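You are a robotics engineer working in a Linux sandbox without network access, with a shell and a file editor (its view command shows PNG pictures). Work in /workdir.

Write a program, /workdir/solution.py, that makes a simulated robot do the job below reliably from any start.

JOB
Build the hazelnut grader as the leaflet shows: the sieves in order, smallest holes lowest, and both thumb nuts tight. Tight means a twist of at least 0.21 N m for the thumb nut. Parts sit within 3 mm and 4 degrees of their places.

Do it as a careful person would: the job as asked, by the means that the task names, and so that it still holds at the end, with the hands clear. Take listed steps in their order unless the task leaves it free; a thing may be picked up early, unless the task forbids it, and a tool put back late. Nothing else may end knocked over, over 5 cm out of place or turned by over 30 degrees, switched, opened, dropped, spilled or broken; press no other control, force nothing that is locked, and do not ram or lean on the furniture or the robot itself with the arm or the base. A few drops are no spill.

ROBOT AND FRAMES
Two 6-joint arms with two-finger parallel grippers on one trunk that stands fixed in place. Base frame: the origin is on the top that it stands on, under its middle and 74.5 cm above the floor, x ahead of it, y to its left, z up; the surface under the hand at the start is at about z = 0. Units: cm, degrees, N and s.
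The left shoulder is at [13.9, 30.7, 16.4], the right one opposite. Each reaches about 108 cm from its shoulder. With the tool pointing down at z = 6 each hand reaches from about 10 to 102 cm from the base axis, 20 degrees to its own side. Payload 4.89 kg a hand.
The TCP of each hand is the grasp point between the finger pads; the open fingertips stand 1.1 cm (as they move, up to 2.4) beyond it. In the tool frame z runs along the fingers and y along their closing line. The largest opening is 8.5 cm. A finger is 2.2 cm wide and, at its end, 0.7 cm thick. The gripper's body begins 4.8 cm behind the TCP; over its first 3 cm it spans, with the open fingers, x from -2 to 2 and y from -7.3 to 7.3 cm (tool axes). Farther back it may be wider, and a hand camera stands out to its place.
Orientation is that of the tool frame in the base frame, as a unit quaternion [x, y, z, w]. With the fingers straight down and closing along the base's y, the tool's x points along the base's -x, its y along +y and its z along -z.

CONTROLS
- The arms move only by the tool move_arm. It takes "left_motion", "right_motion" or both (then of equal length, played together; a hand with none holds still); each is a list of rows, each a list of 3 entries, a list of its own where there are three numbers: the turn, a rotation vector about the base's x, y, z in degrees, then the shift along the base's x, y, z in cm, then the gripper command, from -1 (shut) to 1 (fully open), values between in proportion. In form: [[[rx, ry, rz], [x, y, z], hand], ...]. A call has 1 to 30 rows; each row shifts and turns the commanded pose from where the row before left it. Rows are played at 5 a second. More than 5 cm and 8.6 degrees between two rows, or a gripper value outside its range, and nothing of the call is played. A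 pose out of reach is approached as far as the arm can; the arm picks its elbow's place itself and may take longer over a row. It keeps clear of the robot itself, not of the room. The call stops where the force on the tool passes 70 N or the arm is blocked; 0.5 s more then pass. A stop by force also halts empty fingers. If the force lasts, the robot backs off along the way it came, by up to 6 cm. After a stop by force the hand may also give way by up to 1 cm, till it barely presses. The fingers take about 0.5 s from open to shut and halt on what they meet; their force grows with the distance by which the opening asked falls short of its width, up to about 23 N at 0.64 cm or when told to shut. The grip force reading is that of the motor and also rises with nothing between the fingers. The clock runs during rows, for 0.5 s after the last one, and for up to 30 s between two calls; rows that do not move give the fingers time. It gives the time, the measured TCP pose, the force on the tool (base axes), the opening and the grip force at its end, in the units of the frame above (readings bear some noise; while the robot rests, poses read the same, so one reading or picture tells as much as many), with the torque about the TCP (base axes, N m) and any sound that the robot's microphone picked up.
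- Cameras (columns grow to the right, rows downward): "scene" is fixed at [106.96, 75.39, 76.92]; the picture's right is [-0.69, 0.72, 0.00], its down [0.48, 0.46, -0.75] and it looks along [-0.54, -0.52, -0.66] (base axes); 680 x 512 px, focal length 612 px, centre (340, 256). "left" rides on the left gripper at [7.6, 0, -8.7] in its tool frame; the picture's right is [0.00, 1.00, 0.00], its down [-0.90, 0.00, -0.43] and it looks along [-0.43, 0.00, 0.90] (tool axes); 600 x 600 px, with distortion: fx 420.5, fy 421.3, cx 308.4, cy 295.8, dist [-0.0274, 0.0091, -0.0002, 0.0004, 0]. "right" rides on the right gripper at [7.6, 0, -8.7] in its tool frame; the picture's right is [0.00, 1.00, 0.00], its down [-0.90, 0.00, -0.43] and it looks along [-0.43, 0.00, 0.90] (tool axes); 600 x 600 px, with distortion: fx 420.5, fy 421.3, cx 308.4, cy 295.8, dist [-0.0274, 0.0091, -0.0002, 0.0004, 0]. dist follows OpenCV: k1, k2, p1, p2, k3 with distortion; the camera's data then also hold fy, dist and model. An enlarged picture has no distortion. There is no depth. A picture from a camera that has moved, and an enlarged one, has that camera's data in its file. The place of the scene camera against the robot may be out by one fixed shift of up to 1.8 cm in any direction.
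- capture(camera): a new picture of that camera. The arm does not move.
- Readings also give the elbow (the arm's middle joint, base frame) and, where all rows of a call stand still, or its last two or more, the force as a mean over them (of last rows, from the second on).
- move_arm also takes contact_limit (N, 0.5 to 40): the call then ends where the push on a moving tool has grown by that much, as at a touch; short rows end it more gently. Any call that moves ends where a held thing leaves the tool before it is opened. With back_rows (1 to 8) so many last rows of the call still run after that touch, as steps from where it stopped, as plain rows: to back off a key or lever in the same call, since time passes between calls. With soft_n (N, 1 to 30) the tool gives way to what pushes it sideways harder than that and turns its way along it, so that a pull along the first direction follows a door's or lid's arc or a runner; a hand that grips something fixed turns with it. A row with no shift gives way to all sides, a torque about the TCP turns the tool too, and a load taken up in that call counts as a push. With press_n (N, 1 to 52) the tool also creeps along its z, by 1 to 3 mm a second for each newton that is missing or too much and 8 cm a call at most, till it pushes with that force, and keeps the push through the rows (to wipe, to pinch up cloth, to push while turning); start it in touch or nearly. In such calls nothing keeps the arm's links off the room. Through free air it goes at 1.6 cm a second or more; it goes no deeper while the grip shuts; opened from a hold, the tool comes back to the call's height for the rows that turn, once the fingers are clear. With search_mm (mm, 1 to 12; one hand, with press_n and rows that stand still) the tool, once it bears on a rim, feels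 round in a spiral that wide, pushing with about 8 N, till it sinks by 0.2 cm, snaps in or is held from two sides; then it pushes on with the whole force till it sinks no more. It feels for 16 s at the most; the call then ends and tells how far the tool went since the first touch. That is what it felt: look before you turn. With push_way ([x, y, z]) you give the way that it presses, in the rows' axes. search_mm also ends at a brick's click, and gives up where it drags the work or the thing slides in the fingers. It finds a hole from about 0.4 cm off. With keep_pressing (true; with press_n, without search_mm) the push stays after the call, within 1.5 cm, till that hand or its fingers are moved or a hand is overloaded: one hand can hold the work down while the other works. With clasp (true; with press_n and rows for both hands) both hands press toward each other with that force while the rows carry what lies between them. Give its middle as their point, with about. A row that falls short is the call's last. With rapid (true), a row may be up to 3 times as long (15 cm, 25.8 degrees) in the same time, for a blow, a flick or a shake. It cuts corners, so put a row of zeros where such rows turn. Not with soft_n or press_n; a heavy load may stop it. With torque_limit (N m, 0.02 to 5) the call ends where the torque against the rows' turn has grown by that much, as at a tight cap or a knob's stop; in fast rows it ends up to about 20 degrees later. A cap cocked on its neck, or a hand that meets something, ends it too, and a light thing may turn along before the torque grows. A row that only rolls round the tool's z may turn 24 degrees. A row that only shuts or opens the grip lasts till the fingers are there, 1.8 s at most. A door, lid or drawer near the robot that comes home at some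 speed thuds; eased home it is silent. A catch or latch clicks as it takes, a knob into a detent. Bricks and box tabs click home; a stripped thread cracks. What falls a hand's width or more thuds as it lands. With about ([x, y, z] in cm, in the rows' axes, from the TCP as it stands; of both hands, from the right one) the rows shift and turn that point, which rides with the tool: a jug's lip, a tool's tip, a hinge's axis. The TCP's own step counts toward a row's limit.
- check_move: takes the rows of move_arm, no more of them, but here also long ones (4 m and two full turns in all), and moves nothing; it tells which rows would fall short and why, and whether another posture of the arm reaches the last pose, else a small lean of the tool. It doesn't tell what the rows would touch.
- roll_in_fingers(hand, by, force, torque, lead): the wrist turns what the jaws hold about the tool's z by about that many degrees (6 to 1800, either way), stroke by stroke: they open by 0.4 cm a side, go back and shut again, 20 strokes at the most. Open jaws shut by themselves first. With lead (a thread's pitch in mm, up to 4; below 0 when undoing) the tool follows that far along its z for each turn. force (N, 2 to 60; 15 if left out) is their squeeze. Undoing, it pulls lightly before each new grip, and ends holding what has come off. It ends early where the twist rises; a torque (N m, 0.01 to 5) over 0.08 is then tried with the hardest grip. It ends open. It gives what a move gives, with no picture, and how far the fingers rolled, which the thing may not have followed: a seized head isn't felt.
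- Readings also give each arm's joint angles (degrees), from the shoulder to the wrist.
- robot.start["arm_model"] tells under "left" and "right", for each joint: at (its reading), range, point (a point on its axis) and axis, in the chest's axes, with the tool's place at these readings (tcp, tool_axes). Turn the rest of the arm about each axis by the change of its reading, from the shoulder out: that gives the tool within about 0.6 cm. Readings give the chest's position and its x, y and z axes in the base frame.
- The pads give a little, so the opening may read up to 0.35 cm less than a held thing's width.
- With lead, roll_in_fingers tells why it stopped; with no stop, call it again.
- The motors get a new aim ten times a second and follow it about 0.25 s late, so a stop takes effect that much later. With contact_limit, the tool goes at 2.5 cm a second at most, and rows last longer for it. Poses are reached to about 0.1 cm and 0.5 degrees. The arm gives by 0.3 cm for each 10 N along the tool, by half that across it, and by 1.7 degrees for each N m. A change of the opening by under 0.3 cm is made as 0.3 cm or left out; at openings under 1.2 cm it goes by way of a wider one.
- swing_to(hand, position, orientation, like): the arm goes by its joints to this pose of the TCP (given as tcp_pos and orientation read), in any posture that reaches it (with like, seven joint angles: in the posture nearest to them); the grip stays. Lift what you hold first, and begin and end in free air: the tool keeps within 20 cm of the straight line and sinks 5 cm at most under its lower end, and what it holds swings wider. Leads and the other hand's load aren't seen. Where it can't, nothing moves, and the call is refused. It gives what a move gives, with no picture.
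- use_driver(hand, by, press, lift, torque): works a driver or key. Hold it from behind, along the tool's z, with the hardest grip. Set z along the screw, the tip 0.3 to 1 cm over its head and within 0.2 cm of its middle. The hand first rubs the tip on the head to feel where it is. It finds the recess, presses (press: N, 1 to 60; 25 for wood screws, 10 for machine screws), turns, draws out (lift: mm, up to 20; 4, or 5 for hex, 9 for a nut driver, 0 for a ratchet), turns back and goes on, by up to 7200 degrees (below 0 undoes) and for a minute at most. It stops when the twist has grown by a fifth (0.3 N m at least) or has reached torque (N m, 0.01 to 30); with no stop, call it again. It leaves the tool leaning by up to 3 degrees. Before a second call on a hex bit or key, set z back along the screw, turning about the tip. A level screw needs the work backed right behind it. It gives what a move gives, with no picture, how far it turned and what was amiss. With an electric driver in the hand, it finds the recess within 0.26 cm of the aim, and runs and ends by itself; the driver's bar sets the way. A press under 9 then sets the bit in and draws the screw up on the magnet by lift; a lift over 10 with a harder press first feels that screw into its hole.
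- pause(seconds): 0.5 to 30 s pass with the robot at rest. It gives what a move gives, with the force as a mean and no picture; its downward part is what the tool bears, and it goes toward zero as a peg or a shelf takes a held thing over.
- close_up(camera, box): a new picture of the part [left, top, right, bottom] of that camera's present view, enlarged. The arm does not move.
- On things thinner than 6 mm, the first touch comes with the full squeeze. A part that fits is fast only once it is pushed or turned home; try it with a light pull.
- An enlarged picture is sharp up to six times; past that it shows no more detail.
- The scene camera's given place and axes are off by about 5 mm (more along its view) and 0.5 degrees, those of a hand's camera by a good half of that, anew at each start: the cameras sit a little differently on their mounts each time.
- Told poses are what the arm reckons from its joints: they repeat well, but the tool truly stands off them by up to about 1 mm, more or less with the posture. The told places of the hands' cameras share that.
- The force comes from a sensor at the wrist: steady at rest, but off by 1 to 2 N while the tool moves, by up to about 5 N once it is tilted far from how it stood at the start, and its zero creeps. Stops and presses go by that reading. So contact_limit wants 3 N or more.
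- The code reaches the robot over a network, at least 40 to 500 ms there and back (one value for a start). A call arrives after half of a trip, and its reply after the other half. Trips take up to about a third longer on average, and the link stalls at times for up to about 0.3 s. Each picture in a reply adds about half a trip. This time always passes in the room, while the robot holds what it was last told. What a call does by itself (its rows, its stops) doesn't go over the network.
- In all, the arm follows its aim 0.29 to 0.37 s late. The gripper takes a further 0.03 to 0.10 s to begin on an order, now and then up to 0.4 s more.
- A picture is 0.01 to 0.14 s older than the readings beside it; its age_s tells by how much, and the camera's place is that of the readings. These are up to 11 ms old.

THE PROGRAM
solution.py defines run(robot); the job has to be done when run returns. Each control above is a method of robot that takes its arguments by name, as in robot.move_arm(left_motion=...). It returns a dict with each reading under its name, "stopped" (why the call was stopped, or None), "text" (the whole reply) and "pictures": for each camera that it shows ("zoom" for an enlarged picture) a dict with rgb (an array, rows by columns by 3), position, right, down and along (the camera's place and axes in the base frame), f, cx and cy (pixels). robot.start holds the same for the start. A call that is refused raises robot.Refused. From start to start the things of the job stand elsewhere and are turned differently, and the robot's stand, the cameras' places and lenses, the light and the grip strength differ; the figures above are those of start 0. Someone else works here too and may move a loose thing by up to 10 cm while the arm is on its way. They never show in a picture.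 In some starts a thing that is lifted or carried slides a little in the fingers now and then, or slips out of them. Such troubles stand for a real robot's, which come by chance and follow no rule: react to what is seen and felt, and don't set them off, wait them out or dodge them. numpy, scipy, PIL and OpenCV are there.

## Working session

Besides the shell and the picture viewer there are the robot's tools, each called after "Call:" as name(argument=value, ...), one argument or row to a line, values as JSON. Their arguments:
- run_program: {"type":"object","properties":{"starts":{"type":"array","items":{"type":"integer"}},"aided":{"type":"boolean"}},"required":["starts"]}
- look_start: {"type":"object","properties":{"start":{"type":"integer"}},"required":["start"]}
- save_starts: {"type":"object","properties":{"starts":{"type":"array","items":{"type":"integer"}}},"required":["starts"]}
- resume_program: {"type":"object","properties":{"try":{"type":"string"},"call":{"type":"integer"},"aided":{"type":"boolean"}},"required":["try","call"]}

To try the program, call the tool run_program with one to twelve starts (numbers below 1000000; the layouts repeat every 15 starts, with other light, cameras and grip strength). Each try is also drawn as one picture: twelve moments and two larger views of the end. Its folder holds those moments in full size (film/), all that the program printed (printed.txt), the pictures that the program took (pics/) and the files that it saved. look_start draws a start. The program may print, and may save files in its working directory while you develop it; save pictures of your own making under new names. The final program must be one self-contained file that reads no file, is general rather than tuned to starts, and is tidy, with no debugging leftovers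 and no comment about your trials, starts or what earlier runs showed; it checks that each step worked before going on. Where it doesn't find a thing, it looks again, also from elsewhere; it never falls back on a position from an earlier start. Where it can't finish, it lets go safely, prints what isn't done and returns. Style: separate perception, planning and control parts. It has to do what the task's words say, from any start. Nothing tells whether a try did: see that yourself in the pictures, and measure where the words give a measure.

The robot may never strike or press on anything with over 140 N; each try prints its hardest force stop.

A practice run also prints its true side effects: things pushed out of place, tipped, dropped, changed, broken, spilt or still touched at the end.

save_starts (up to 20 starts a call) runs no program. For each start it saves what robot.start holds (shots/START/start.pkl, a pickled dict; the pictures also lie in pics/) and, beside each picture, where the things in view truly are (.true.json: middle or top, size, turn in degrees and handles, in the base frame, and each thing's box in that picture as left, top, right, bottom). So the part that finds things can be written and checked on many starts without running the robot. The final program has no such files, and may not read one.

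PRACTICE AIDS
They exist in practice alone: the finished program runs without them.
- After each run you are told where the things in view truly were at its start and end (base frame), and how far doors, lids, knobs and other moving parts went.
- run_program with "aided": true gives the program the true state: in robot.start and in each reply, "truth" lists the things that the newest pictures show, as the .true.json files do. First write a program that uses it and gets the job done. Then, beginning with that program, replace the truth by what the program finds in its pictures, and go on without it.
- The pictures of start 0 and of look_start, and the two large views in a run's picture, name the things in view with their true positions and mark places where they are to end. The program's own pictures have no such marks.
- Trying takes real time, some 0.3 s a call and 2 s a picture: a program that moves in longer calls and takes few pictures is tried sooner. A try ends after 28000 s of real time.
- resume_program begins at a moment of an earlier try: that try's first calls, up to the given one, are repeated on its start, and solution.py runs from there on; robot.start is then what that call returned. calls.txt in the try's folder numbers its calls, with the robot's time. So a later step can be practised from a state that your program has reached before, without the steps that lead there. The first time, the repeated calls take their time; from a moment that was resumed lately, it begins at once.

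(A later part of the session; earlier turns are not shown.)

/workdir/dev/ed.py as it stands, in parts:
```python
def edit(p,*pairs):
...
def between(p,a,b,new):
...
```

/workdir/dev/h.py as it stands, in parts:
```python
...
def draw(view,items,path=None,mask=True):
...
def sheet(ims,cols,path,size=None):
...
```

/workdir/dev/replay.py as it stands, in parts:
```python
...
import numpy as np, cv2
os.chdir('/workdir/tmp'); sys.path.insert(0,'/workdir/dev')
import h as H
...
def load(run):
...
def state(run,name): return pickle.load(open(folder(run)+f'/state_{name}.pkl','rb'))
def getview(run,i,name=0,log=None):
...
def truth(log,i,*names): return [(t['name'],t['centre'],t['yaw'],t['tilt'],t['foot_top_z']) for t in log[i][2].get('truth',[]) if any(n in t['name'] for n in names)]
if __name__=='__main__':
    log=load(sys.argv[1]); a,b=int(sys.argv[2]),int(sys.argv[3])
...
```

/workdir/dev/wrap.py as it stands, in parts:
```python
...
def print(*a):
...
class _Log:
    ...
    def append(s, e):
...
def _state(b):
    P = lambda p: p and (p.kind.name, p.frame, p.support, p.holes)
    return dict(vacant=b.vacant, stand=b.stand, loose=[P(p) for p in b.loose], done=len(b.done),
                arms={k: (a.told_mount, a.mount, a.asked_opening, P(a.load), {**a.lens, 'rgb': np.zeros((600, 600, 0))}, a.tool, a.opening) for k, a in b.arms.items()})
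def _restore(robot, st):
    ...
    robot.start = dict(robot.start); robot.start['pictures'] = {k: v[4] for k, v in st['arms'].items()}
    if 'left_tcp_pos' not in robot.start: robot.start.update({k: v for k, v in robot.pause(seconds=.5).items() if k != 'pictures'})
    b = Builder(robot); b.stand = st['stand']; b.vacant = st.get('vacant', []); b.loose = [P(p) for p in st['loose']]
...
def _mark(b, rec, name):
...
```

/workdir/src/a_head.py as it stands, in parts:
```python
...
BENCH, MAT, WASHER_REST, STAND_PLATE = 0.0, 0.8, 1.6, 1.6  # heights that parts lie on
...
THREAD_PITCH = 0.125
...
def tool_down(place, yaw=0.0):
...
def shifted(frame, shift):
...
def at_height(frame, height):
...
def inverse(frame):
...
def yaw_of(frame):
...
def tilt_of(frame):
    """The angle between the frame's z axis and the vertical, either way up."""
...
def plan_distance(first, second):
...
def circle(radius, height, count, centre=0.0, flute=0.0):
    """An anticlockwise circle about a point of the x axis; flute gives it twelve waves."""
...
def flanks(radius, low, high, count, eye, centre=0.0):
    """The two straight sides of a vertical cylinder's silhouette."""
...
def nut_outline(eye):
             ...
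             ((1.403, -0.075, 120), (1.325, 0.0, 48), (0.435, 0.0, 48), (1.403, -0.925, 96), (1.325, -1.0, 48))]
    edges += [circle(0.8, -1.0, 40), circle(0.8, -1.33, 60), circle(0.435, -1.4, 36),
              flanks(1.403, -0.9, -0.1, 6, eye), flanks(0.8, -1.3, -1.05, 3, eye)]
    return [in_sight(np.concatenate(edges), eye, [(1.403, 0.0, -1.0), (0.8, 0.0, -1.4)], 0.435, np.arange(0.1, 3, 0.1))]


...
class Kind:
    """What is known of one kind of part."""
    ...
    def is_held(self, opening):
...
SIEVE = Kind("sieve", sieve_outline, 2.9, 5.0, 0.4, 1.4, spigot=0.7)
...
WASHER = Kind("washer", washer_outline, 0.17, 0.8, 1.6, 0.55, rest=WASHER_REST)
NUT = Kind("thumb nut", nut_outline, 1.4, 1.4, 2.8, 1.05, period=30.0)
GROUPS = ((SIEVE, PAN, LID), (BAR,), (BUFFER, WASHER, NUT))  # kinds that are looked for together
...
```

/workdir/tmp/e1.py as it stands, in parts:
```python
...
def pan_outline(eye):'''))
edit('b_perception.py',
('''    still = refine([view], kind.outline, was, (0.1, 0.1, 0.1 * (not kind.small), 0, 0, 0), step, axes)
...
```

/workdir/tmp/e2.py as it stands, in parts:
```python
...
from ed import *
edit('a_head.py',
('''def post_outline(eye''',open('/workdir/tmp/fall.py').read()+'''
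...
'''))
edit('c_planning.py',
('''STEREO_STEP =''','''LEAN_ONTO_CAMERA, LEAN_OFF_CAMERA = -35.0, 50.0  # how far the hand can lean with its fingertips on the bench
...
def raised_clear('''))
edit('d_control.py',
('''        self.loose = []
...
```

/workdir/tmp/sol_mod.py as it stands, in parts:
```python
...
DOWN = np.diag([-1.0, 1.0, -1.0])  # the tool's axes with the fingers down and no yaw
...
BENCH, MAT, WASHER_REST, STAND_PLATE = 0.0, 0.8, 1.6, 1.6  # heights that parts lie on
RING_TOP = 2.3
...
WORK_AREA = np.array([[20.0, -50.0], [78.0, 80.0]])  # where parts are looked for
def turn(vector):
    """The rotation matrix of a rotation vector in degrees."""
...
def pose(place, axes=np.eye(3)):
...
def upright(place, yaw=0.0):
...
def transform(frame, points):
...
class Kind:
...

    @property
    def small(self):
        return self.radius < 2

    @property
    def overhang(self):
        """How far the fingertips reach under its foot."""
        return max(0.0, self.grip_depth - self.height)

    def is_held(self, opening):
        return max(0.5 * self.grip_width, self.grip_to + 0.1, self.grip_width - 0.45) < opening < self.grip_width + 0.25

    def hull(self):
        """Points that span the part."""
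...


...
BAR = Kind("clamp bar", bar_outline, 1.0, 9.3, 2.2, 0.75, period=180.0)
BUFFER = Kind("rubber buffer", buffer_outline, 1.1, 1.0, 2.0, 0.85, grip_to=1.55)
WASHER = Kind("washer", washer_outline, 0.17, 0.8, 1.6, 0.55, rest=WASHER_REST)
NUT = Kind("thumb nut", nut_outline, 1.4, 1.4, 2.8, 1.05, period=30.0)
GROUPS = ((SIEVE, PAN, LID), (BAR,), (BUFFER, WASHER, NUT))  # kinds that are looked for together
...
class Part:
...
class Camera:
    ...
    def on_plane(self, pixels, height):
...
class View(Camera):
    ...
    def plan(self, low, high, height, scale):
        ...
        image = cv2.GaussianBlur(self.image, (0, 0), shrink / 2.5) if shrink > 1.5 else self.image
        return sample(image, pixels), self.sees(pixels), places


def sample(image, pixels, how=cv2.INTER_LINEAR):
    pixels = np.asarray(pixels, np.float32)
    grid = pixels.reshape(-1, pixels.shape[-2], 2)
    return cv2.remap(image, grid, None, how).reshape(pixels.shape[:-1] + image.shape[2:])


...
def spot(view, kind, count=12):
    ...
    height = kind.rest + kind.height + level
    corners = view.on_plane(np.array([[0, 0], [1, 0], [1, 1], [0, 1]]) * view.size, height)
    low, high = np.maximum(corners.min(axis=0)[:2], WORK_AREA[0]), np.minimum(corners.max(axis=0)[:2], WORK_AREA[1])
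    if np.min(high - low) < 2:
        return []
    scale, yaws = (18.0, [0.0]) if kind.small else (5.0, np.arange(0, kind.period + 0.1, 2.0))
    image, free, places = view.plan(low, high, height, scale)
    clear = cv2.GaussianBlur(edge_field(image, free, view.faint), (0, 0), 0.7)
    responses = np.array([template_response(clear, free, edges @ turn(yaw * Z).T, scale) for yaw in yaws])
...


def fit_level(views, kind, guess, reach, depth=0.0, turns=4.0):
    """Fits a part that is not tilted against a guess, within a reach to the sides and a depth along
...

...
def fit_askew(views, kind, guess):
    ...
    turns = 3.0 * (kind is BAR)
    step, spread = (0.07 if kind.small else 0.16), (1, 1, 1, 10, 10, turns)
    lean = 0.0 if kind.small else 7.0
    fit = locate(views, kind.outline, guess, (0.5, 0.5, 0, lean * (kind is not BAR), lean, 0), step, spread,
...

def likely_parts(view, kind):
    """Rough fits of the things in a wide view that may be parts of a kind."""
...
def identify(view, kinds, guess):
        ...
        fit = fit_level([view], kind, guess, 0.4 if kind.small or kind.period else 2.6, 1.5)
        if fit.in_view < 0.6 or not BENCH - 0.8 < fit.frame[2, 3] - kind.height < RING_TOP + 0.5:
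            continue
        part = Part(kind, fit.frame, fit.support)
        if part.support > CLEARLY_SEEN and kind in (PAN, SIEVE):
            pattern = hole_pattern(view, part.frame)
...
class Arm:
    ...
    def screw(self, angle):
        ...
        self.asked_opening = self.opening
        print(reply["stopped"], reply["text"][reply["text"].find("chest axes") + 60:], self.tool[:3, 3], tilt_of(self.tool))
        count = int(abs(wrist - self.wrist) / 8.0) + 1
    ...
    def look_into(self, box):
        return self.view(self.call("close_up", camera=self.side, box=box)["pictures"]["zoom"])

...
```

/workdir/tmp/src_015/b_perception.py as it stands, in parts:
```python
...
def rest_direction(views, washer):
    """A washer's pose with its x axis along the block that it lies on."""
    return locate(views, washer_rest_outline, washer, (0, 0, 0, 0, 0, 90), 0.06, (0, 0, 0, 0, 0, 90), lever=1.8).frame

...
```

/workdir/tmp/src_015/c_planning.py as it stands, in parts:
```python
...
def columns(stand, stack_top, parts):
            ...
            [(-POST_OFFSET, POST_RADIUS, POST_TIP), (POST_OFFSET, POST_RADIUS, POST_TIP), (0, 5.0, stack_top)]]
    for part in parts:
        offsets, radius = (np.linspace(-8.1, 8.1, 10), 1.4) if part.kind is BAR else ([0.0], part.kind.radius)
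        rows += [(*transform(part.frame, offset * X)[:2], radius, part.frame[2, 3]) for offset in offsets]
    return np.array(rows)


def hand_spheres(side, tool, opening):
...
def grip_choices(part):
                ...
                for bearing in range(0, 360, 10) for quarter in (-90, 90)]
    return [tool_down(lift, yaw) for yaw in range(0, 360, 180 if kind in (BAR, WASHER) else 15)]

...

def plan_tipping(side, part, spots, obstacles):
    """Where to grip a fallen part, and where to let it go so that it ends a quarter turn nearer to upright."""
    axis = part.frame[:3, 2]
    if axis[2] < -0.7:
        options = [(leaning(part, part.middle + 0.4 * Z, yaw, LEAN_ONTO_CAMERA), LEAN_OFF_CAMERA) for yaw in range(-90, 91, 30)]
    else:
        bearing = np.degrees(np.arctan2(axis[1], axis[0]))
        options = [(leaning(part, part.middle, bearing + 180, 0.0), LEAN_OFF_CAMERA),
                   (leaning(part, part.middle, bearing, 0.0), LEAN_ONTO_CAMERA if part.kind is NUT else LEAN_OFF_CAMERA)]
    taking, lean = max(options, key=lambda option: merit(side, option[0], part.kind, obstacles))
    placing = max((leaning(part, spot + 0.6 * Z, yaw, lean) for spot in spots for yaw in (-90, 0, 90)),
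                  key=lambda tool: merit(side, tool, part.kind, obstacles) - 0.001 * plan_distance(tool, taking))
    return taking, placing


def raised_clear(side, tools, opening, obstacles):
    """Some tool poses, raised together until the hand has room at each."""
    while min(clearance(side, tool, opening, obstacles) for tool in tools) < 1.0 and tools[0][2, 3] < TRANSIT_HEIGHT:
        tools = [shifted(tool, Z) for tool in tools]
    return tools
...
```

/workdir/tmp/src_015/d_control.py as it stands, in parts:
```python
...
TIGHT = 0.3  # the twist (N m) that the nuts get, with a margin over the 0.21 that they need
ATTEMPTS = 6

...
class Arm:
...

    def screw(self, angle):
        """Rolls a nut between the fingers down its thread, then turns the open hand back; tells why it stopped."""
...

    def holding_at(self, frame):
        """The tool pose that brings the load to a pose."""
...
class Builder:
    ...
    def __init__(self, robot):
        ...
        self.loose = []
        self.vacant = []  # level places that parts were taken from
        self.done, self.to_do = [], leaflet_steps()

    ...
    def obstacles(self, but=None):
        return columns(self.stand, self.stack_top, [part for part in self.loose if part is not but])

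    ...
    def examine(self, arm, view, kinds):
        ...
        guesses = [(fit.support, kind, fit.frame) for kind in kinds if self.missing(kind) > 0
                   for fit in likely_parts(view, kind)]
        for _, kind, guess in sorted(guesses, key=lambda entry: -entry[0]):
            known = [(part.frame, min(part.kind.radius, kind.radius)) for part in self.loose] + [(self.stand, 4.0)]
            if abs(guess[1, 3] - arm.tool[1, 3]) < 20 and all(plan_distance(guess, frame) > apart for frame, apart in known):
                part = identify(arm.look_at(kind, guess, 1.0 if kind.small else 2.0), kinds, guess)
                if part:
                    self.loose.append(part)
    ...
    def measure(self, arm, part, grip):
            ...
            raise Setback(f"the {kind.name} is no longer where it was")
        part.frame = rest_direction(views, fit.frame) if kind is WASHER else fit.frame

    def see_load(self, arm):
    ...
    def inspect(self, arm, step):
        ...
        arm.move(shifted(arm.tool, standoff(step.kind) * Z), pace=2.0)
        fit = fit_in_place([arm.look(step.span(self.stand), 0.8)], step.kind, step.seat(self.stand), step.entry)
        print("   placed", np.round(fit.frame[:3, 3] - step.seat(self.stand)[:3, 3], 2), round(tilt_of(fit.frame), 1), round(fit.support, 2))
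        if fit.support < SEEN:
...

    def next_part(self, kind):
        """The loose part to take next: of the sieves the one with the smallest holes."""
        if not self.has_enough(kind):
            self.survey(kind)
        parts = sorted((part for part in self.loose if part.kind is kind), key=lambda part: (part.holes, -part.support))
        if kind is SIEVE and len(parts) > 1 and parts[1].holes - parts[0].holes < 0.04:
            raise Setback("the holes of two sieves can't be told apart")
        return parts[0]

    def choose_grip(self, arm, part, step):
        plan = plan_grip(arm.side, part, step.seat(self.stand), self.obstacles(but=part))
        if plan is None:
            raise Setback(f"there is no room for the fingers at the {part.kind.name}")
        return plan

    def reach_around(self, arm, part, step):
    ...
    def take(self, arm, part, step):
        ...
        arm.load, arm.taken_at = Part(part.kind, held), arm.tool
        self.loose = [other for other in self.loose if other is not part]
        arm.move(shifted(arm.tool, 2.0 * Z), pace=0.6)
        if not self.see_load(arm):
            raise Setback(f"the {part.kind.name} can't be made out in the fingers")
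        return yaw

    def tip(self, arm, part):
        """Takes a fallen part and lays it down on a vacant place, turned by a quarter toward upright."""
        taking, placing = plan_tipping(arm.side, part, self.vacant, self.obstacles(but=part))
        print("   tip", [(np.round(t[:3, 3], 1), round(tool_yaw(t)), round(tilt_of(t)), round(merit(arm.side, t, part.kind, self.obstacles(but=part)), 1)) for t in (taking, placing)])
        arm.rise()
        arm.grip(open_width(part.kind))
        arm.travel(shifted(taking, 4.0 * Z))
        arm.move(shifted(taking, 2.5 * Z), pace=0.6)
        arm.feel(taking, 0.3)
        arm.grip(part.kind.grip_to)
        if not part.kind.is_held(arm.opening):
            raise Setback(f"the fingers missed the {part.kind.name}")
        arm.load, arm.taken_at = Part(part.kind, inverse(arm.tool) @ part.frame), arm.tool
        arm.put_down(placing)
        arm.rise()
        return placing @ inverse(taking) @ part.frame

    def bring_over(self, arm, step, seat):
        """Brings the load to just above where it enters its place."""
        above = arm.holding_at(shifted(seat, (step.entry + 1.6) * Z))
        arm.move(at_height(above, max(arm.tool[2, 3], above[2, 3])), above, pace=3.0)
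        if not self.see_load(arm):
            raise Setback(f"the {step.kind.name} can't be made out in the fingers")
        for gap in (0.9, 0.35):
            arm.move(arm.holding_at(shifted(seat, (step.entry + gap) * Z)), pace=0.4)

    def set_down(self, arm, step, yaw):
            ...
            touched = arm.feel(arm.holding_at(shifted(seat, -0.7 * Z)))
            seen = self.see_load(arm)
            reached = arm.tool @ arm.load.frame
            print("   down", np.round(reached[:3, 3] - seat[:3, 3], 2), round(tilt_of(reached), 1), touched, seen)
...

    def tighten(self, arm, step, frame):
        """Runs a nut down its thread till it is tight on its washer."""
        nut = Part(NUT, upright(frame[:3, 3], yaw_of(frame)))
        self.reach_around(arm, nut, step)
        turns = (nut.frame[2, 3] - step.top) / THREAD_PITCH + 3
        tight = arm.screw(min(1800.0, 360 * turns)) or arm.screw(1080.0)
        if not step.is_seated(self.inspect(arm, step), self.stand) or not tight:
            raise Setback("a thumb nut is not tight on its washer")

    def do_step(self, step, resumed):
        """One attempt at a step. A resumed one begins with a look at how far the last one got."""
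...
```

View /workdir/tmp/a.png

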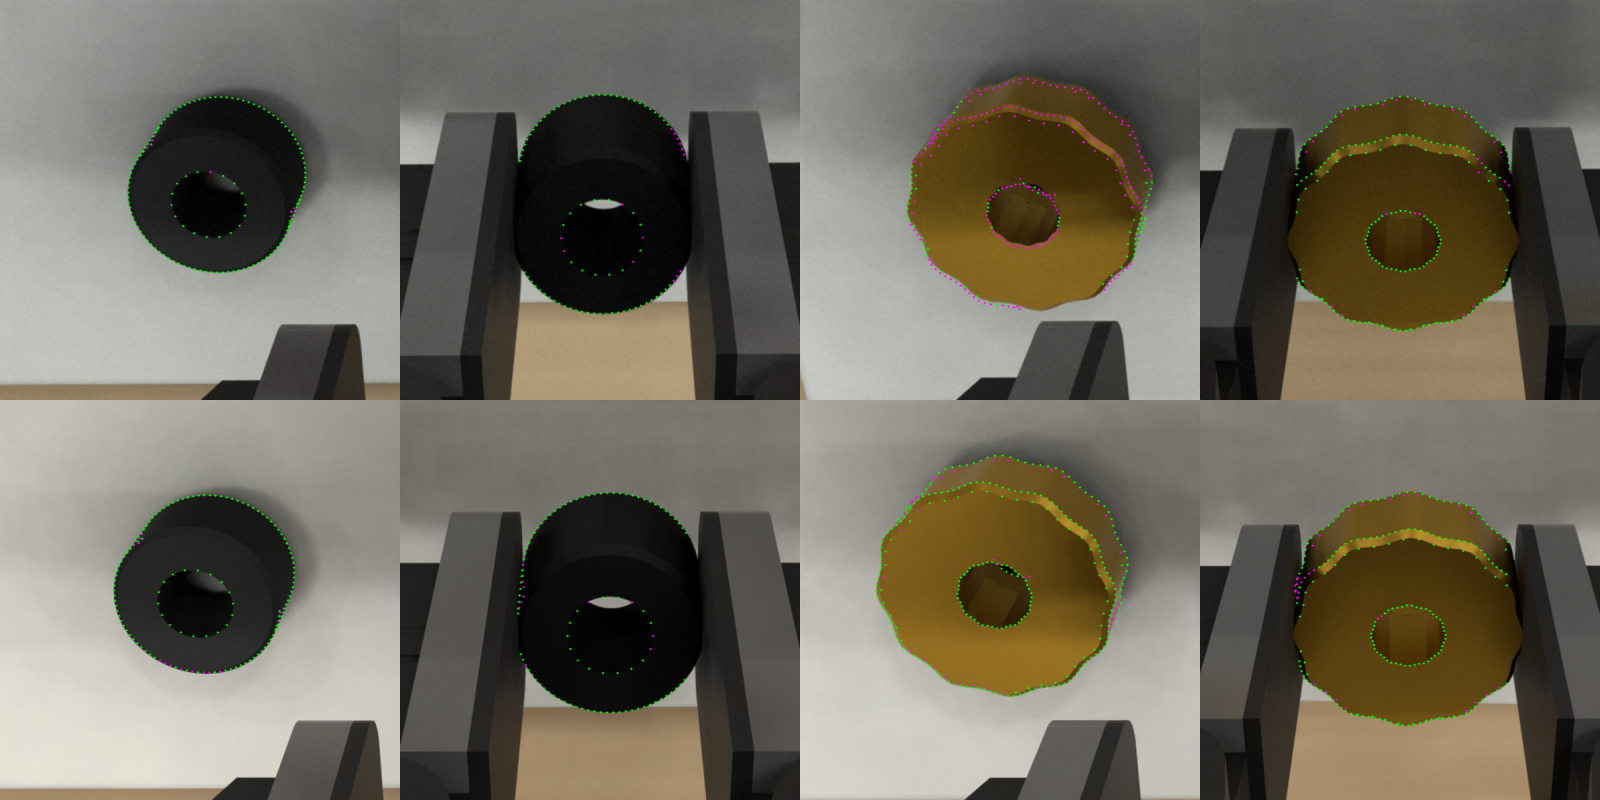

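```bash
cd /workdir; cat > tmp/p.py <<'E'
import sys; sys.path.insert(0,'/workdir/dev')
from ed import *
edit('b_perception.py',
('''def fit_level(views,''','''def patches(view, count=4):
    """The places of patches, about as big as a small part, that stand out from what they lie on."""
    scale, height = 6.0, MAT + 0.8
    plan = view.whole_plan(height, scale)
    if plan is None:
        return []
    image, free, places = plan
    ground = cv2.medianBlur(image.astype(np.uint8), 2 * int(3 * scale) + 1)
    odd = np.minimum(np.linalg.norm(image - ground, axis=2) / (0.3 * np.linalg.norm(ground, axis=2) + 10), 1.0)
    share = cv2.GaussianBlur(odd * free, (0, 0), 0.6 * scale)
    return [places[cell] for cell in peaks(share, 2 * scale, 0.5, count)]


def fit_level(views,'''),
('''    corners = view.on_plane(np.array([[0, 0], [1, 0], [1, 1], [0, 1]]) * view.size, height)
    low, high = np.maximum(corners.min(axis=0)[:2], WORK_AREA[0]), np.minimum(corners.max(axis=0)[:2], WORK_AREA[1])
    if np.min(high - low) < 2:
        return []
    scale, yaws = (18.0, [0.0]) if kind.small else (5.0, np.arange(0, kind.period + 0.1, 2.0))
    image, free, places = view.plan(low, high, height, scale)
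''','''    scale, yaws = (18.0, [0.0]) if kind.small else (5.0, np.arange(0, kind.period + 0.1, 2.0))
    image, free, places = view.whole_plan(height, scale)
'''),
('''    plan = view.whole_plan(height, scale)
    if plan is None:
        return []
    image, free, places = plan
''','''    image, free, places = view.whole_plan(height, scale)
'''),
('''        return sample(image, pixels), self.sees(pixels), places
''','''        return sample(image, pixels), self.sees(pixels), places

    def whole_plan(self, height, scale):
        """The plan of all that is in view of the work area."""
        corners = self.on_plane(np.array([[0, 0], [1, 0], [1, 1], [0, 1]]) * self.size, height)[:, :2]
        low, high = np.clip([corners.min(axis=0), corners.max(axis=0)], *WORK_AREA)
        return self.plan(low, np.maximum(high, low + 2), height, scale)
'''),
('''    step, spread = (0.07 if kind.small else 0.16), (1, 1, 1, 10, 10, turns)
''','''    step, spread = (0.07 if kind.small else 0.16), (1, 1, 1, 10 * (kind is not BAR), 10, turns)
'''),
('''def likely_parts(''','''def fit_fallen(view, kind, middle):
    """Fits a buffer or a nut that lies on its side, or a nut that is upside down, near a point."""
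    postures = [turn(yaw * Z) @ turn(90 * Y) for yaw in range(0, 360 if kind is NUT else 180, 15)]
    fits = []
    for axes in postures + [DOWN] * (kind is NUT):
        frames = pose_grid(pose(middle + 0.5 * axes[:, 2], axes), (0.9, 0.9, 0, 0, 0, 0), [0.15] * 6)
        fit = refine([view], kind.outline, scan([view], kind.outline, frames, 0.1, 1)[0], (1, 1, 1, 3, 3, 15), 0.25)
        fits.append(fit)
    fits = sorted(fits[:len(postures)], key=lambda fit: -fit.support)[:2] + fits[len(postures):]
    if kind is NUT:
        fits = [fit_flutes([view], fit.frame, (1, 1, 1, 3, 3)) for fit in fits]
    return max(fits, key=lambda fit: fit.support)


def likely_parts('''),
('''        if fit.in_view < 0.6 or not BENCH - 0.8 < fit.frame[2, 3] - kind.height < RING_TOP + 0.5:
            continue
        part = Part(kind, fit.frame, fit.support)
''','''        if kind in (BUFFER, NUT):
            fit = max(fit, fit_fallen(view, kind, transform(guess, -0.5 * Z)), key=lambda each: each.support)
        part = Part(kind, fit.frame, fit.support)
        if fit.in_view < 0.6 or not BENCH - 0.8 < part.foot < RING_TOP + 0.5:
            continue
'''))
edit('a_head.py',('''    @property
    def middle(self):''','''    @property
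    def span(self):
        return transform(self.frame, self.kind.hull())

    @property
    def foot(self):
        """The height of what it lies on."""
        return float(self.span[:, 2].min())

    @property
    def middle(self):'''))
E
python tmp/p.py; cat > dev/v4.py <<'E'
import sys; sys.path.insert(0,'/workdir/dev')
from replay import *
from sol_mod import *
def test(run,i,p,kinds=(BUFFER,WASHER,NUT),log=None):
    v=getview(run,i,0,log); t=time.time(); g=upright(np.array(p)+.5*Z); out=[]
    for K in kinds:
        a=fit_level([v],K,g,.4,1.5); s=f'{K.name[:3]} up {a.support:.2f}'
        if K is not WASHER: b=fit_fallen(v,K,np.array(p)); s+=f' fal {b.support:.2f} z{b.frame[:3,2].round(2)}'
        out.append(s)
    r=identify(v,kinds,g); print(run,i,' | '.join(out),'=>',r and (r.kind.name,r.middle.round(2),round(r.foot,2)),'%.0fs'%(time.time()-t))
    return H.draw(v,[(r.kind.outline,r.frame)] if r else [],mask=False)
if __name__=='__main__':
    ims=[test('15_8',69,(50.8,46.1,2)),test('15_8',71,(50.8,46.1,2)),test('15_8',56,(62,38.5,1.7)),test('15_0',74,(62.4,58,1.4))]
    H.sheet(ims,4,'/workdir/tmp/a.png',400)
    for run in ('15_8','15_10'):
        log=load(run)
        for i,(nm,k,r) in enumerate(log):
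            if nm=='close_up' and k['box'][2]-k['box'][0]==240: print(run,i,k['box'],np.round(patches(getview(run,i,0,log)),1).tolist())
E
python dev/v4.py
```

```text
15_8 69 rub up 0.19 fal 0.27 z[ 0.18  0.98 -0.01] | was up 0.19 | thu up 0.16 fal 0.70 z[0.01 1.   0.  ] => ('thumb nut', array([50.77, 46.23,  2.19]), 0.76) 8s
15_8 71 rub up 0.29 fal 0.27 z[-0.32  0.95  0.  ] | was up 0.21 | thu up 0.14 fal 0.77 z[ 0.01  1.   -0.  ] => ('thumb nut', array([50.76, 46.23,  2.17]), 0.74) 7s
15_8 56 rub up 0.20 fal 0.27 z[ 0.65  0.76 -0.  ] | was up 0.35 | thu up 0.87 fal 0.56 z[-0. -0. -1.] => ('thumb nut', array([61.83, 38.53,  1.73]), 0.83) 7s
15_0 74 rub up 0.94 fal 0.31 z[-0.77  0.63  0.  ] | was up 0.21 | thu up 0.17 fal 0.21 z[ 0.41  0.91 -0.  ] => ('rubber buffer', array([62.36, 58.11,  1.35]), 0.75) 7s
15_8 19 [0, 170, 240, 410] [[61.8, 31.5, 1.6], [64.0, 29.4, 1.6], [44.3, 37.5, 1.6], [54.3, 29.4, 1.6]]
15_8 24 [180, 170, 420, 410] [[61.8, 38.5, 1.6], [53.8, 45.2, 1.6], [53.9, 48.7, 1.6], [47.8, 48.9, 1.6]]
15_10 19 [0, 170, 240, 410] [[61.7, 31.3, 1.6], [63.9, 29.1, 1.6], [54.4, 29.1, 1.6], [44.0, 28.8, 1.6]]
15_10 22 [180, 170, 420, 410] [[61.6, 38.3, 1.6], [53.9, 45.0, 1.6], [53.9, 48.6, 1.6], [47.6, 45.0, 1.6]]
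15_10 74 [180, 170, 420, 410] [[61.4, 38.4, 1.6], [56.2, 57.9, 1.6], [62.4, 57.8, 1.6], [46.9, 35.1, 1.6]]
15_10 75 [360, 170, 600, 410] [[50.6, 57.6, 1.6], [47.1, 59.9, 1.6], [45.0, 59.9, 1.6], [49.3, 59.9, 1.6]]
```

View /workdir/tmp/a.png

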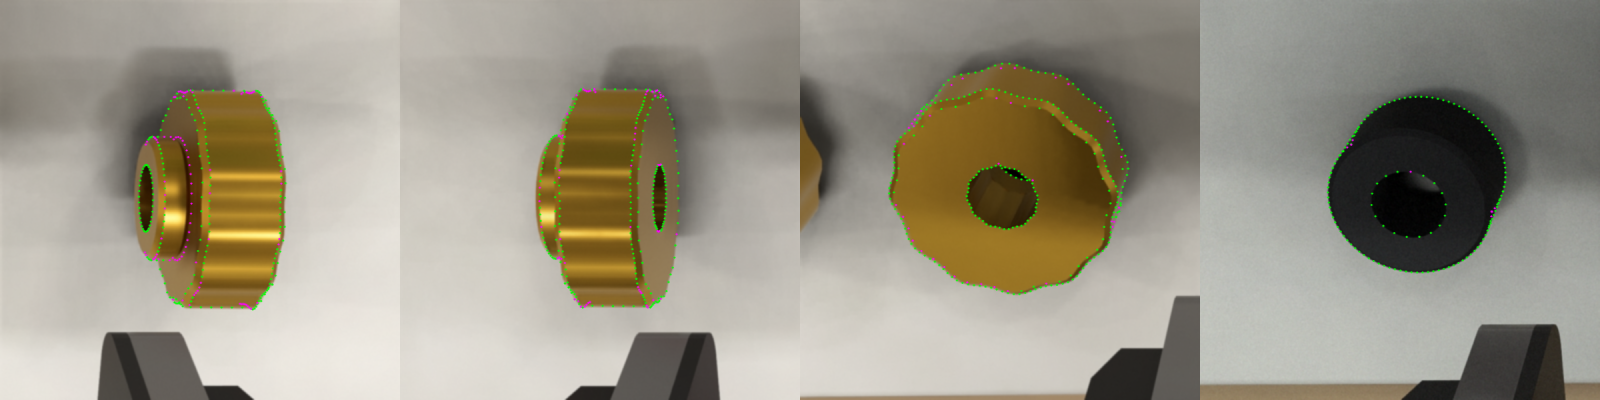

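```bash
cd /workdir; cat > tmp/p.py <<'E'
import sys; sys.path.insert(0,'/workdir/dev')
from ed import *
edit('a_head.py',
('circle(0.8, -1.0, 40), circle(0.8, -1.33, 60)','circle(0.78, -1.0, 40), circle(0.78, -1.33, 60)'),('flanks(0.8, -1.3, -1.05, 3, eye)','flanks(0.78, -1.3, -1.05, 3, eye)'),('(0.8, 0.0, -1.4)]','(0.78, 0.0, -1.4)]'),
('''NUT = Kind(''','''REST = Kind("washer rest", washer_rest_outline, 0.8, 1.8)
NUT = Kind('''),
('''    @property
    def middle(self):''','''    @property
    def on_rest(self):
        return self.kind is WASHER and abs(self.foot - WASHER_REST) < 0.4

    @property
    def middle(self):'''))
edit('b_perception.py',
('''        fit = refine([view], kind.outline, scan([view], kind.outline, frames, 0.1, 1)[0], (1, 1, 1, 3, 3, 15), 0.25)
        fits.append(fit)
''','''        fits.append(refine([view], kind.outline, scan([view], kind.outline, frames, 0.1, 1)[0], (1, 1, 1, 3, 3, 15), 0.25))
'''),
('locate(views, washer_rest_outline, washer','locate(views, REST.outline, washer'))
between('c_planning.py','''    for part in parts:
        offsets''','    return np.array(rows)','''    for part in parts:
        length, radius = {BAR: (8.1, 1.4), REST: (1.4, 0.5)}.get(part.kind, (0.0, part.kind.radius))
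        top = part.span[:, 2].max()
        rows += [(*transform(part.frame, (offset, 0, -0.5))[:2], radius, top)
                 for offset in np.linspace(-length, length, 10 if length else 1)]
''')
edit('c_planning.py',('180 if kind in (BAR, WASHER) else 15)]','180 if kind is BAR or part.on_rest else 15)]'))
between('d_control.py','    def screw(self, angle):','    def holding_at','''    def search(self):
        """Lets a load that bears on the tip of a post feel round till it slips over the post."""
        self.play([STILL] * 2, press_n=TOUCH, search_mm=3)

    def screw(self, angle):
        """Rolls a nut down its thread and turns the open hand back; tells whether the nut came tight."""
        start, wrist = self.tool, self.wrist
        reply = self.note(self.call("roll_in_fingers", hand=self.side, by=angle, torque=TIGHT, lead=10 * THREAD_PITCH))
        self.asked_opening = self.opening
        print("   screw", reply["fingers rolled"], reply["stopped"], np.round(self.tool[:3, 3], 2))
        count = int(abs(wrist - self.wrist) / 8.0) + 1
        self.play([((wrist - self.wrist) / count * Z, np.zeros(3))] * count)
        self.move(at_height(start, self.tool[2, 3]))
        return "rose to the torque" in (reply["stopped"] or "")

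''')
edit('d_control.py',
('''        self.vacant = []  # level places that parts were taken from
''','''        self.rests = []  # the blocks that washers were taken from
        self.vacant = []  # places on the mats that sieves were taken from
'''),
('''        return columns(self.stand, self.stack_top, [part for part in self.loose if part is not but])''',
'''        others = [part for part in self.loose if part is not but]
        rests = [rest for rest in self.rests if not (but and but.on_rest and plan_distance(rest.frame, but.frame) < 1.5)]
        return columns(self.stand, self.stack_top, others + rests)'''),
('''                   for fit in likely_parts(view, kind)]
''','''                   for fit in likely_parts(view, kind)]
        if NUT in kinds:  # these may have fallen over
            guesses += [(0.0, NUT, upright(place + 0.5 * Z)) for place in patches(view)]
'''),
('''            known = [(part.frame, min(part.kind.radius, kind.radius)) for part in self.loose] + [(self.stand, 4.0)]
''','''            known = [(part.frame, min(part.kind.radius, kind.radius)) for part in self.loose] + [(self.stand, 4.0)]
            if all(self.missing(each) <= 0 for each in kinds):
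                return
'''),
('''        part.frame = rest_direction(views, fit.frame) if kind is WASHER else fit.frame
''','''        part.frame = fit.frame
        if part.on_rest:
            part.frame = rest_direction(views, part.frame)
'''),
('''        fit = fit_in_place([arm.look(step.span(self.stand), 0.8)], step.kind, step.seat(self.stand), step.entry)
''','''        span = step.span(self.stand)
        views = self.stereo(arm, arm.tool, span, 0.8) if step.post else [arm.look(span, 0.8)]
        fit = fit_in_place(views, step.kind, step.seat(self.stand), step.entry)
'''),
('''        self.loose = [other for other in self.loose if other is not part]
        arm.move(shifted(arm.tool, 2.0 * Z), pace=0.6)
''','''        self.loose = [other for other in self.loose if other is not part]
        if part.on_rest:
            self.rests.append(Part(REST, part.frame))
        if part.kind is SIEVE and abs(part.foot - MAT) < 0.4:
            self.vacant.append(at_height(part.frame, MAT)[:3, 3])
        arm.move(shifted(arm.tool, 2.0 * Z), pace=0.6)
'''),
('''            seen = self.see_load(arm)
''','''            if step.post and not step.has_entered(arm.tool @ arm.load.frame):
                print("   search", np.round((arm.tool @ arm.load.frame)[:3, 3] - seat[:3, 3], 2))
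                arm.search()
            seen = self.see_load(arm)
'''),
('ATTEMPTS = 6','ATTEMPTS = 8'))
between('d_control.py','    def next_part(','    def choose_grip','''    def next_part(self, kind):
        """The loose part to take next, upright: of the sieves the one with the smallest holes."""
        for _ in range(4):
            if not self.has_enough(kind):
                self.survey(kind)
            parts = sorted((part for part in self.loose if part.kind is kind),
                           key=lambda part: (part.holes, part.fallen, -part.support))
            if kind is SIEVE and len(parts) > 1 and parts[1].holes - parts[0].holes < 0.04:
                raise Setback("the holes of two sieves can't be told apart")
            if not parts[0].fallen:
                return parts[0]
            self.tip(self.arm_for(parts[0].middle), parts[0])
        raise Setback(f"the {kind.name} won't stand up")

''')
between('d_control.py','    def tip(','    def bring_over','''    def tip(self, arm, part):
        """Takes a fallen part and lays it down on a vacant place, turned by a quarter toward upright."""
        self.loose.remove(part)
        arm.rise()
        arm.grip(open_width(part.kind))
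        arm.travel(*raised_clear(arm.side, [tool_down(part.middle + 7.0 * Z)], arm.opening, self.obstacles()))
        part = identify(arm.look(part.middle, 2.6), [part.kind], upright(part.middle + 0.5 * Z))
        if not part or not part.fallen:
            return
        plan = plan_tipping(arm.side, part, self.vacant, self.obstacles())
        if plan is None:
            raise Setback(f"there is no room to stand the {part.kind.name} up")
        taking, placing = plan
        print("   tip", np.round(part.middle, 1), np.round(part.frame[:3, 2], 1), [(np.round(t[:3, 3], 1), round(tool_yaw(t)), round(tilt_of(t)), round(merit(arm.side, t, part.kind, self.obstacles()), 1)) for t in plan])
        arm.travel(shifted(taking, 4.0 * Z))
        arm.move(shifted(taking, 2.5 * Z), pace=0.6)
        arm.feel(taking, 0.3)
        arm.grip(part.kind.grip_to)
        if not part.kind.is_held(arm.opening):
            raise Setback(f"the fingers missed the {part.kind.name}")
        arm.load, arm.taken_at = Part(part.kind, inverse(arm.tool) @ part.frame), arm.tool
        arm.put_down(placing)
        arm.rise()

''')
between('d_control.py','    def tighten(','    def do_step','''    def tighten(self, arm, step, frame):
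        """Runs a nut down its thread till it is tight on its washer, and tries it once more."""
        self.reach_around(arm, Part(NUT, upright(frame[:3, 3], yaw_of(frame))), step)
        tight = any(arm.screw(1080.0) for _ in range(4)) and arm.screw(90.0)
        if not step.is_seated(self.inspect(arm, step), self.stand) or not tight:
            raise Setback("a thumb nut is not tight on its washer")

''')
between('c_planning.py','def plan_tipping','def raised_clear','''def plan_tipping(side, part, spots, obstacles):
    """Where to grip a fallen part and where to let it go, a quarter turn nearer to upright; None without room."""
    def room(tool):
        return merit(side, tool, part.kind, obstacles)

    axis = part.frame[:3, 2]
    if axis[2] < -0.7:
        options = [(leaning(part, part.middle + 0.4 * Z, yaw, LEAN_ONTO_CAMERA), LEAN_OFF_CAMERA) for yaw in range(-90, 91, 30)]
    else:
        bearing = np.degrees(np.arctan2(axis[1], axis[0]))
        options = [(leaning(part, part.middle, bearing + 180, 0.0), LEAN_OFF_CAMERA),
                   (leaning(part, part.middle, bearing, 0.0), LEAN_ONTO_CAMERA if part.kind is NUT else LEAN_OFF_CAMERA)]
    taking, lean = max(options, key=lambda option: room(option[0]))
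    places = [leaning(part, spot + 0.6 * Z, yaw, lean) for spot in spots for yaw in (-90, 0, 90)]
    placing = max(places, key=lambda tool: room(tool) - 0.02 * plan_distance(tool, taking), default=None)
    return (taking, placing) if places and min(room(taking), room(placing)) > -0.3 else None


''')
E
python tmp/p.py; sed -i 's/return dict(vacant=b.vacant,/return dict(rests=[p.frame for p in b.rests], vacant=b.vacant,/; s/b.vacant = st.get(.vacant., \[\]);/b.vacant = st.get("vacant") or [np.array([x, y, .8]) for x in (37.9, 50.9) for y in (33.5, 47)]; b.rests = [Part(REST, f) for f in st.get("rests", [])];/' dev/wrap.py; python dev/build.py; ls runs/008_start1 runs/010_start1 runs/013_start1; cat runs/013_start1/log.txt | head -5; tail -3 runs/008_start1/calls.txt; python - <<'E'
import sys; sys.path.insert(0,'/workdir/dev')
from replay import *
l=load('13_1'); st=pickle.loads(l[0][1]['state']); print(st['done'],st['stand'][:3,3],[p[0] for p in st['loose']],len(st['arms']['left']))
open('/workdir/tmp/state_308.pkl','wb').write(l[0][1]['state'])
E
```

```text
1619 lines
runs/008_start1:
calls.txt
film
film.png
pics
printed.txt
rec.pkl
solution.py
state_0.pkl
state_1.pkl
state_10.pkl
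state_2.pkl
state_3.pkl
state_4.pkl
state_5.pkl
state_6.pkl
state_7.pkl
state_8.pkl
state_9.pkl
state_x.pkl

runs/010_start1:
calls.txt
film
film.png
pics
printed.txt
rec.pkl
solution.py
state_x.pkl

runs/013_start1:
calls.txt
film
film.png
pics
printed.txt
rec.pkl
solution.py
state_11.pkl
state_12.pkl
state_x.pkl
637 948.8 s close_up
638 949.0 s close_up
639 949.3 s close_up
10 [47.488 15.345  0.   ] [] 7cat: runs/013_start1/log.txt: No such file or directory
```

```bash
cd /workdir; cat > dev/k3.py <<'E'
def _truth(rec, *names):
    r = rec.pause(seconds=.5)
    return [(t['name'][:6], t['centre'], t['yaw'], t['tilt']) for t in r.get('truth', []) if any(n in t['name'] for n in names)]
def _turn_over(b, arm, part):
    taking, placing = plan_tipping(arm.side, part, b.vacant, b.obstacles())
    arm.rise(); arm.grip(open_width(part.kind)); arm.travel(shifted(taking, 4.0 * Z)); arm.move(shifted(taking, 2.5 * Z), pace=0.6)
    arm.feel(taking, 0.3); arm.grip(part.kind.grip_to); arm.load, arm.taken_at = Part(part.kind, inverse(arm.tool) @ part.frame), arm.tool
    arm.put_down(placing); arm.rise(); return placing @ inverse(taking) @ part.frame
def disturb(b, rec, how, height=30, lean=0, yaw=None):
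    step = b.to_do[0]; kind = step.kind; arm = b.arms['left']; part = b.next_part(kind); print('disturb', kind.name, how, height, lean, np.round(part.middle, 1), 'call', len(rec.log))
    if how in ('side', 'flip'):
        b.measure(arm, part, tool_down(1.3 * Z)); b.loose.remove(part)
        end = _turn_over(b, arm, Part(kind, pose(part.middle - 0.5 * Z, turn(180 * X))))
        if how == 'flip':
            c = transform(end, -.5 * Z); arm.travel(tool_down(c + 7 * Z)); p = identify(arm.look(c, 2.6), [kind], upright(c + .5 * Z))
            _turn_over(b, arm, Part(kind, p.frame @ pose(-Z, turn(180 * X))))
    else:
        b.take(arm, part, step)
        if how == 'flat': arm.put_down(shifted(arm.taken_at, (-12, 0, -.2)))
        else:
            arm.move(pose(at_height(arm.tool, height)[:3, 3], turn(lean * arm.tool[:3, 1]) @ arm.tool[:3, :3])); arm.release(); rec.pause(seconds=3)
        arm.rise()
    b.loose = [p for p in b.loose if p.kind is not kind]
    arm.travel(tool_down((44, 46, 38))); arm.look(); print('   lies', _truth(rec, kind.name))
    # the other one first would hide the test
    nxt = b.next_part
def offset_seat(b, d):
    orig = Builder.find_seat; n = [0]
    def f(arm, step, yaw):
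        n[0] += 1; return shifted(orig(b, arm, step, yaw), np.array(d) * (n[0] == 1))
    b.find_seat = f
def go(b, rec):
    b.advance(); _mark(b, rec, len(b.done)); print('   ', _truth(rec, 'stand', 'nut', 'washer', 'buffer'))
def more_twist(b, rec):
    arm = b.arms['left']; step = b.done[-1]; frame = b.inspect(arm, step); b.reach_around(arm, Part(NUT, upright(frame[:3, 3], yaw_of(frame))), step)
    for t in (.21, .3, .4, .5, .7):
        globals()['TIGHT'] = t; arm.screw(90.0); arm.look_at(NUT, frame, 1.5); print('  twist', t, rec.log.n, _truth(rec, 'stand', 'nut'))
    globals()['TIGHT'] = .3; arm.rise()
def hook(b, rec):
    offset_seat(b, (.12, .1, 0)); go(b, rec)
    disturb(b, rec, 'side'); offset_seat(b, (-.15, 0, 0)); go(b, rec)
    offset_seat(b, (.15, .1, 0)); go(b, rec)
    disturb(b, rec, 'flat'); offset_seat(b, (0, -.18, 0)); go(b, rec)
    offset_seat(b, (-.15, .1, 0)); go(b, rec)
    disturb(b, rec, 'flip'); go(b, rec)
    more_twist(b, rec)
E
python dev/build.py attempts=3 state=tmp/state_308.pkl hook=dev/k3.py
```

```text
1669 lines
```

Call:
resume_program(
  try="008_start1",
  call=308,
  aided=true,
)

```text
start 1: the program ran to its end; ended at 1642 s after 418 calls; force stops 0; side effects: none; picture: runs/016_start1/film.png
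truly, at the start (base frame, cm): sieve stand middle [47.5, 15.4, 13.0], turned 87.0 degrees; catch pan middle [60.5, -4.2, 2.3], turned 89.0 degrees; sieve middle [38.5, -3.7, 2.3], turned 89.0 degrees; sieve middle [50.9, 33.5, 2.3], turned 90.0 degrees; sieve middle [59.9, -26.2, 2.3], turned 89.0 degrees; sieve middle [37.9, 47.0, 2.3], turned 90.0 degrees; sieve middle [37.9, -25.7, 2.3], turned 89.0 degrees; sieve middle [49.2, -15.0, 2.3], turned 89.0 degrees; sieve middle [50.9, 47.0, 2.3], turned 90.0 degrees; sieve lid middle [37.9, 33.5, 2.2], turned 90.0 degrees; clamp bar middle [42.9, 58.0, 1.3], turned -180.0 degrees; rubber buffer middle [56.4, 58.0, 1.4], turned 90.0 degrees; washer middle [62.9, 46.5, 1.7], turned 90.0 degrees; rubber buffer middle [62.4, 58.0, 1.4], turned 90.0 degrees; washer middle [62.9, 51.0, 1.7], turned 90.0 degrees; thumb nut middle [61.9, 31.5, 1.5], turned 90.0 degrees
truly, at the end (base frame, cm): sieve stand middle [47.5, 15.4, 13.0], turned 87.0 degrees; catch pan middle [47.5, 15.4, 3.1], turned 160.0 degrees; sieve middle [47.4, 15.4, 5.3], turned 87.0 degrees; sieve middle [47.5, 15.4, 7.5], turned 87.0 degrees; sieve middle [47.5, 15.4, 9.7], turned 87.0 degrees; sieve middle [47.5, 15.4, 11.9], turned 87.0 degrees; sieve middle [47.4, 15.3, 14.1], turned 95.0 degrees; sieve middle [47.4, 15.4, 16.3], turned 82.0 degrees; sieve middle [47.4, 15.4, 18.5], turned 88.0 degrees; sieve lid middle [47.4, 15.4, 20.6], turned 102.0 degrees; clamp bar middle [47.5, 15.4, 22.6], turned -93.0 degrees; rubber buffer middle [47.1, 7.6, 23.6], turned 94.0 degrees; washer middle [62.9, 46.5, 1.7], turned 90.0 degrees; rubber buffer middle [50.6, 46.1, 1.7], turned -180.0 degrees; washer middle [62.9, 51.0, 1.7], turned 90.0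 degrees; thumb nut middle [61.9, 31.5, 1.5], turned 90.0 degrees
Setback: there is no room to stand the rubber buffer up.
Setback: there is no room to stand the rubber buffer up.
== x call 418 t 1641.3
```

```bash
cd /workdir; cut -c1-260 runs/016_start1/log.txt; python - <<'E'
import sys; sys.path.insert(0,'/workdir/dev')
from replay import *
l=load('16_1')
for i,(n,k,r) in enumerate(l):
    if k.get('search_mm'): print(i,r['t']-l[i-1][2]['t'],l[i-1][2]['left_tcp_pos'],r['left_tcp_pos'],r['stopped'],r['text'][r['text'].find('chest axes')+60:])
E
```

```text
   search [ 0.06 -0.02  3.03]
   stop 34 move_arm stopped in row 2 (left hand): it sank and bears again, or is held from two sides; the comm
   down [ 0.29 -0.13  2.22] 17.7 True True
   placed [-0.02 -0.   -0.01] 0.7 0.66
== 11 call 41 t 733.4
    [('sieve ', [47.5, 15.4, 13.0], 87.0, 0), ('rubber', [47.1, 7.6, 23.6], 94.0, 0), ('washer', [62.9, 46.5, 1.7], 90.0, 0), ('rubber', [62.4, 58.0, 1.4], 90.0, 0), ('washer', [62.9, 51.0, 1.7], 90.0, 0), ('thumb ', [61.9, 31.5, 1.5], 90.0, 0)]
disturb rubber buffer side 30 0 [62.4 58.   1.4] call 43
   lies [('rubber', [47.1, 7.6, 23.6], 94.0, 0), ('rubber', [50.6, 46.1, 1.7], -180.0, 90)]
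Setback: there is no room to stand the rubber buffer up.
   over [-0.43  0.5   0.8 ] 1.0 0.18 0.55
Setback: there is no room to stand the rubber buffer up.
   over [-0.57  0.38  0.43] 2.3 0.18 0.55
ance
    self.retry(lambda resumed: self.do_step(self.to_do[0], resumed))
    ~~~~~~~~~~^^^^^^^^^^^^^^^^^^^^^^^^^^^^^^^^^^^^^^^^^^^^^^^^^^^^^^
  File "solution.py", line 1519, in retry
    return action(attempt > 0)
  File "solution.py", line 1533, in <lambda>
    self.retry(lambda resumed: self.do_step(self.to_do[0], resumed))
                               ~~~~~~~~~~~~^^^^^^^^^^^^^^^^^^^^^^^^
  File "solution.py", line 1506, in do_step
    arm, frame = self.install(step, self.next_part(step.kind))
                                    ~~~~~~~~~~~~~~^^^^^^^^^^^
  File "solution.py", line 1379, in next_part
    self.tip(self.arm_for(parts[0].middle), parts[0])
    ~~~~~~~~^^^^^^^^^^^^^^^^^^^^^^^^^^^^^^^^^^^^^^^^^
  File "solution.py", line 1436, in tip
    raise Setback(f"there is no room to stand the {part.kind.name} up")
<run_path>.Setback: there is no room to stand the rubber buffer up

== x call 418 t 1641.3
34 3.7000000000000455 [47.34, 7.66, 28.83] [47.31, 7.58, 28.12] stopped in row 2 (left hand): it sank and bears again, or is held from two sides; the commanded pose is now the measured one 0]]
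stopped in row 2 (left hand): it sank and bears again, or is held from two sides; the commanded pose is now the measured one
```

```bash
cd /workdir; python - <<'E'
import sys; sys.path.insert(0,'/workdir/dev')
from replay import *
from sol_mod import *
l=load('16_1')
print(''.join({'close_up':'c','move_arm':'m','capture':'C','pause':'p'}.get(n,'?') for n,k,r in l))
st=state('16_1','x'); print(st['vacant'],[(p[0],p[1][:3,3].round(1),p[1][:3,2].round(1),round(p[2],2)) for p in st['loose']])
K={k.name:k for g in GROUPS for k in g}
obs=columns(st['stand'],21.9,[Part(K[p[0]],p[1]) for p in st['loose']])
i=max(k for k,e in enumerate(l) if e[0]=='close_up'); v=getview('16_1',i,11,l)
p=identify(v,[BUFFER],upright((50.6,46.1,2.2))); print(p.middle,p.frame[:3,2],p.support)
print(plan_tipping('left',p,st['vacant'],obs))
for b in (0,180):
    t=leaning(p,p.middle,np.degrees(np.arctan2(p.frame[1,2],p.frame[0,2]))+b,0); print(tool_yaw(t),merit('left',t,BUFFER,obs))
for s in st['vacant']:
    print(s,[round(merit('left',leaning(p,s+.6*Z,y,50),BUFFER,obs),2) for y in (-90,0,90)])
print(obs.round(1))
H.sheet([H.draw(v,[(BUFFER.outline,p.frame)])],1,'/workdir/tmp/a.png',400)
E
ls -la --time-style=full-iso runs/016_start1 | head -12; ls -la --time-style=full-iso runs/016_start1/pics | sed -n '4,6p;$p'
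```

```text
?mmcccccccccmmcmcmmcmmmcmmcmcmcmmmmcmmmcmcpmcmcmmmmmmmmmmmCpmmccccccccccccccccccccccccmmccccccccccccccccccccccmccmmmcmmmCmcmcmccccccccccccccccccccccccccmmccccccccccccccccccccccmccmmmcmmcccccccccccccccccccccccccmmccccccccccccccccccccccmccmmmcmmmCmcmcmccccccccccccccccccccccccccmmccccccccccccccccccccccmcccccccccccccccccccccccccccccmmcmmmcccccccccccccccccccccccccmcccccccccccccccccccccccmccccccccccccccccccccccccccccccmmc
[array([37.9, 33.5,  0.8]), array([37.9, 47. ,  0.8]), array([50.9, 33.5,  0.8]), array([50.9, 47. ,  0.8])] [('thumb nut', array([61.9, 31.5,  2.2]), array([0., 0., 1.]), 0.78), ('washer', array([63. , 46.5,  1.6]), array([0., 0., 1.]), 0.92), ('washer', array([63. , 51. ,  1.7]), array([0., 0., 1.]), 0.93), ('thumb nut', array([61.9, 38.5,  2.2]), array([0., 0., 1.]), 0.78)]
total 131004
drwxr-xr-x  4 agent agent      4096 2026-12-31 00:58:41.621833582 +0000 .
drwxr-xr-x 35 agent agent      4096 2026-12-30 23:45:39.409673416 +0000 ..
-rw-r--r--  1 agent agent     15339 1970-01-01 00:00:00.000000000 +0000 calls.txt
drwxr-xr-x  2 agent agent      4096 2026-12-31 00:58:41.581833581 +0000 film
-rw-r--r--  1 agent agent   1427564 1970-01-01 00:00:00.000000000 +0000 film.png
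-rw-r--r--  1 agent agent      1762 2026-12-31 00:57:42.781779960 +0000 log.txt
drwxr-xr-x  2 agent agent     20480 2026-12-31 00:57:42.153460117 +0000 pics
-rw-r--r--  1 agent agent       137 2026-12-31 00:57:42.781779960 +0000 printed.txt
-rw-r--r--  1 agent agent 132558816 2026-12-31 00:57:42.185831410 +0000 rec.pkl
-rw-r--r--  1 agent agent     88244 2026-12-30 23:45:39.416540562 +0000 solution.py
-rw-r--r--  1 agent agent      3477 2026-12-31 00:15:04.199563293 +0000 state_11.pkl
-rw-r--r-- 1 agent agent    194 1970-01-01 00:00:00.000000000 +0000 355_zoom.json
-rw-r--r-- 1 agent agent 388240 1970-01-01 00:00:00.000000000 +0000 355_zoom.png
-rw-r--r-- 1 agent agent    193 1970-01-01 00:00:00.000000000 +0000 358_zoom.json
-rw-r--r-- 1 agent agent 352956 1970-01-01 00:00:00.000000000 +0000 790_zoom.pngTraceback (most recent call last):
  File "<stdin>", line 10, in <module>
AttributeError: 'NoneType' object has no attribute 'middle'
```

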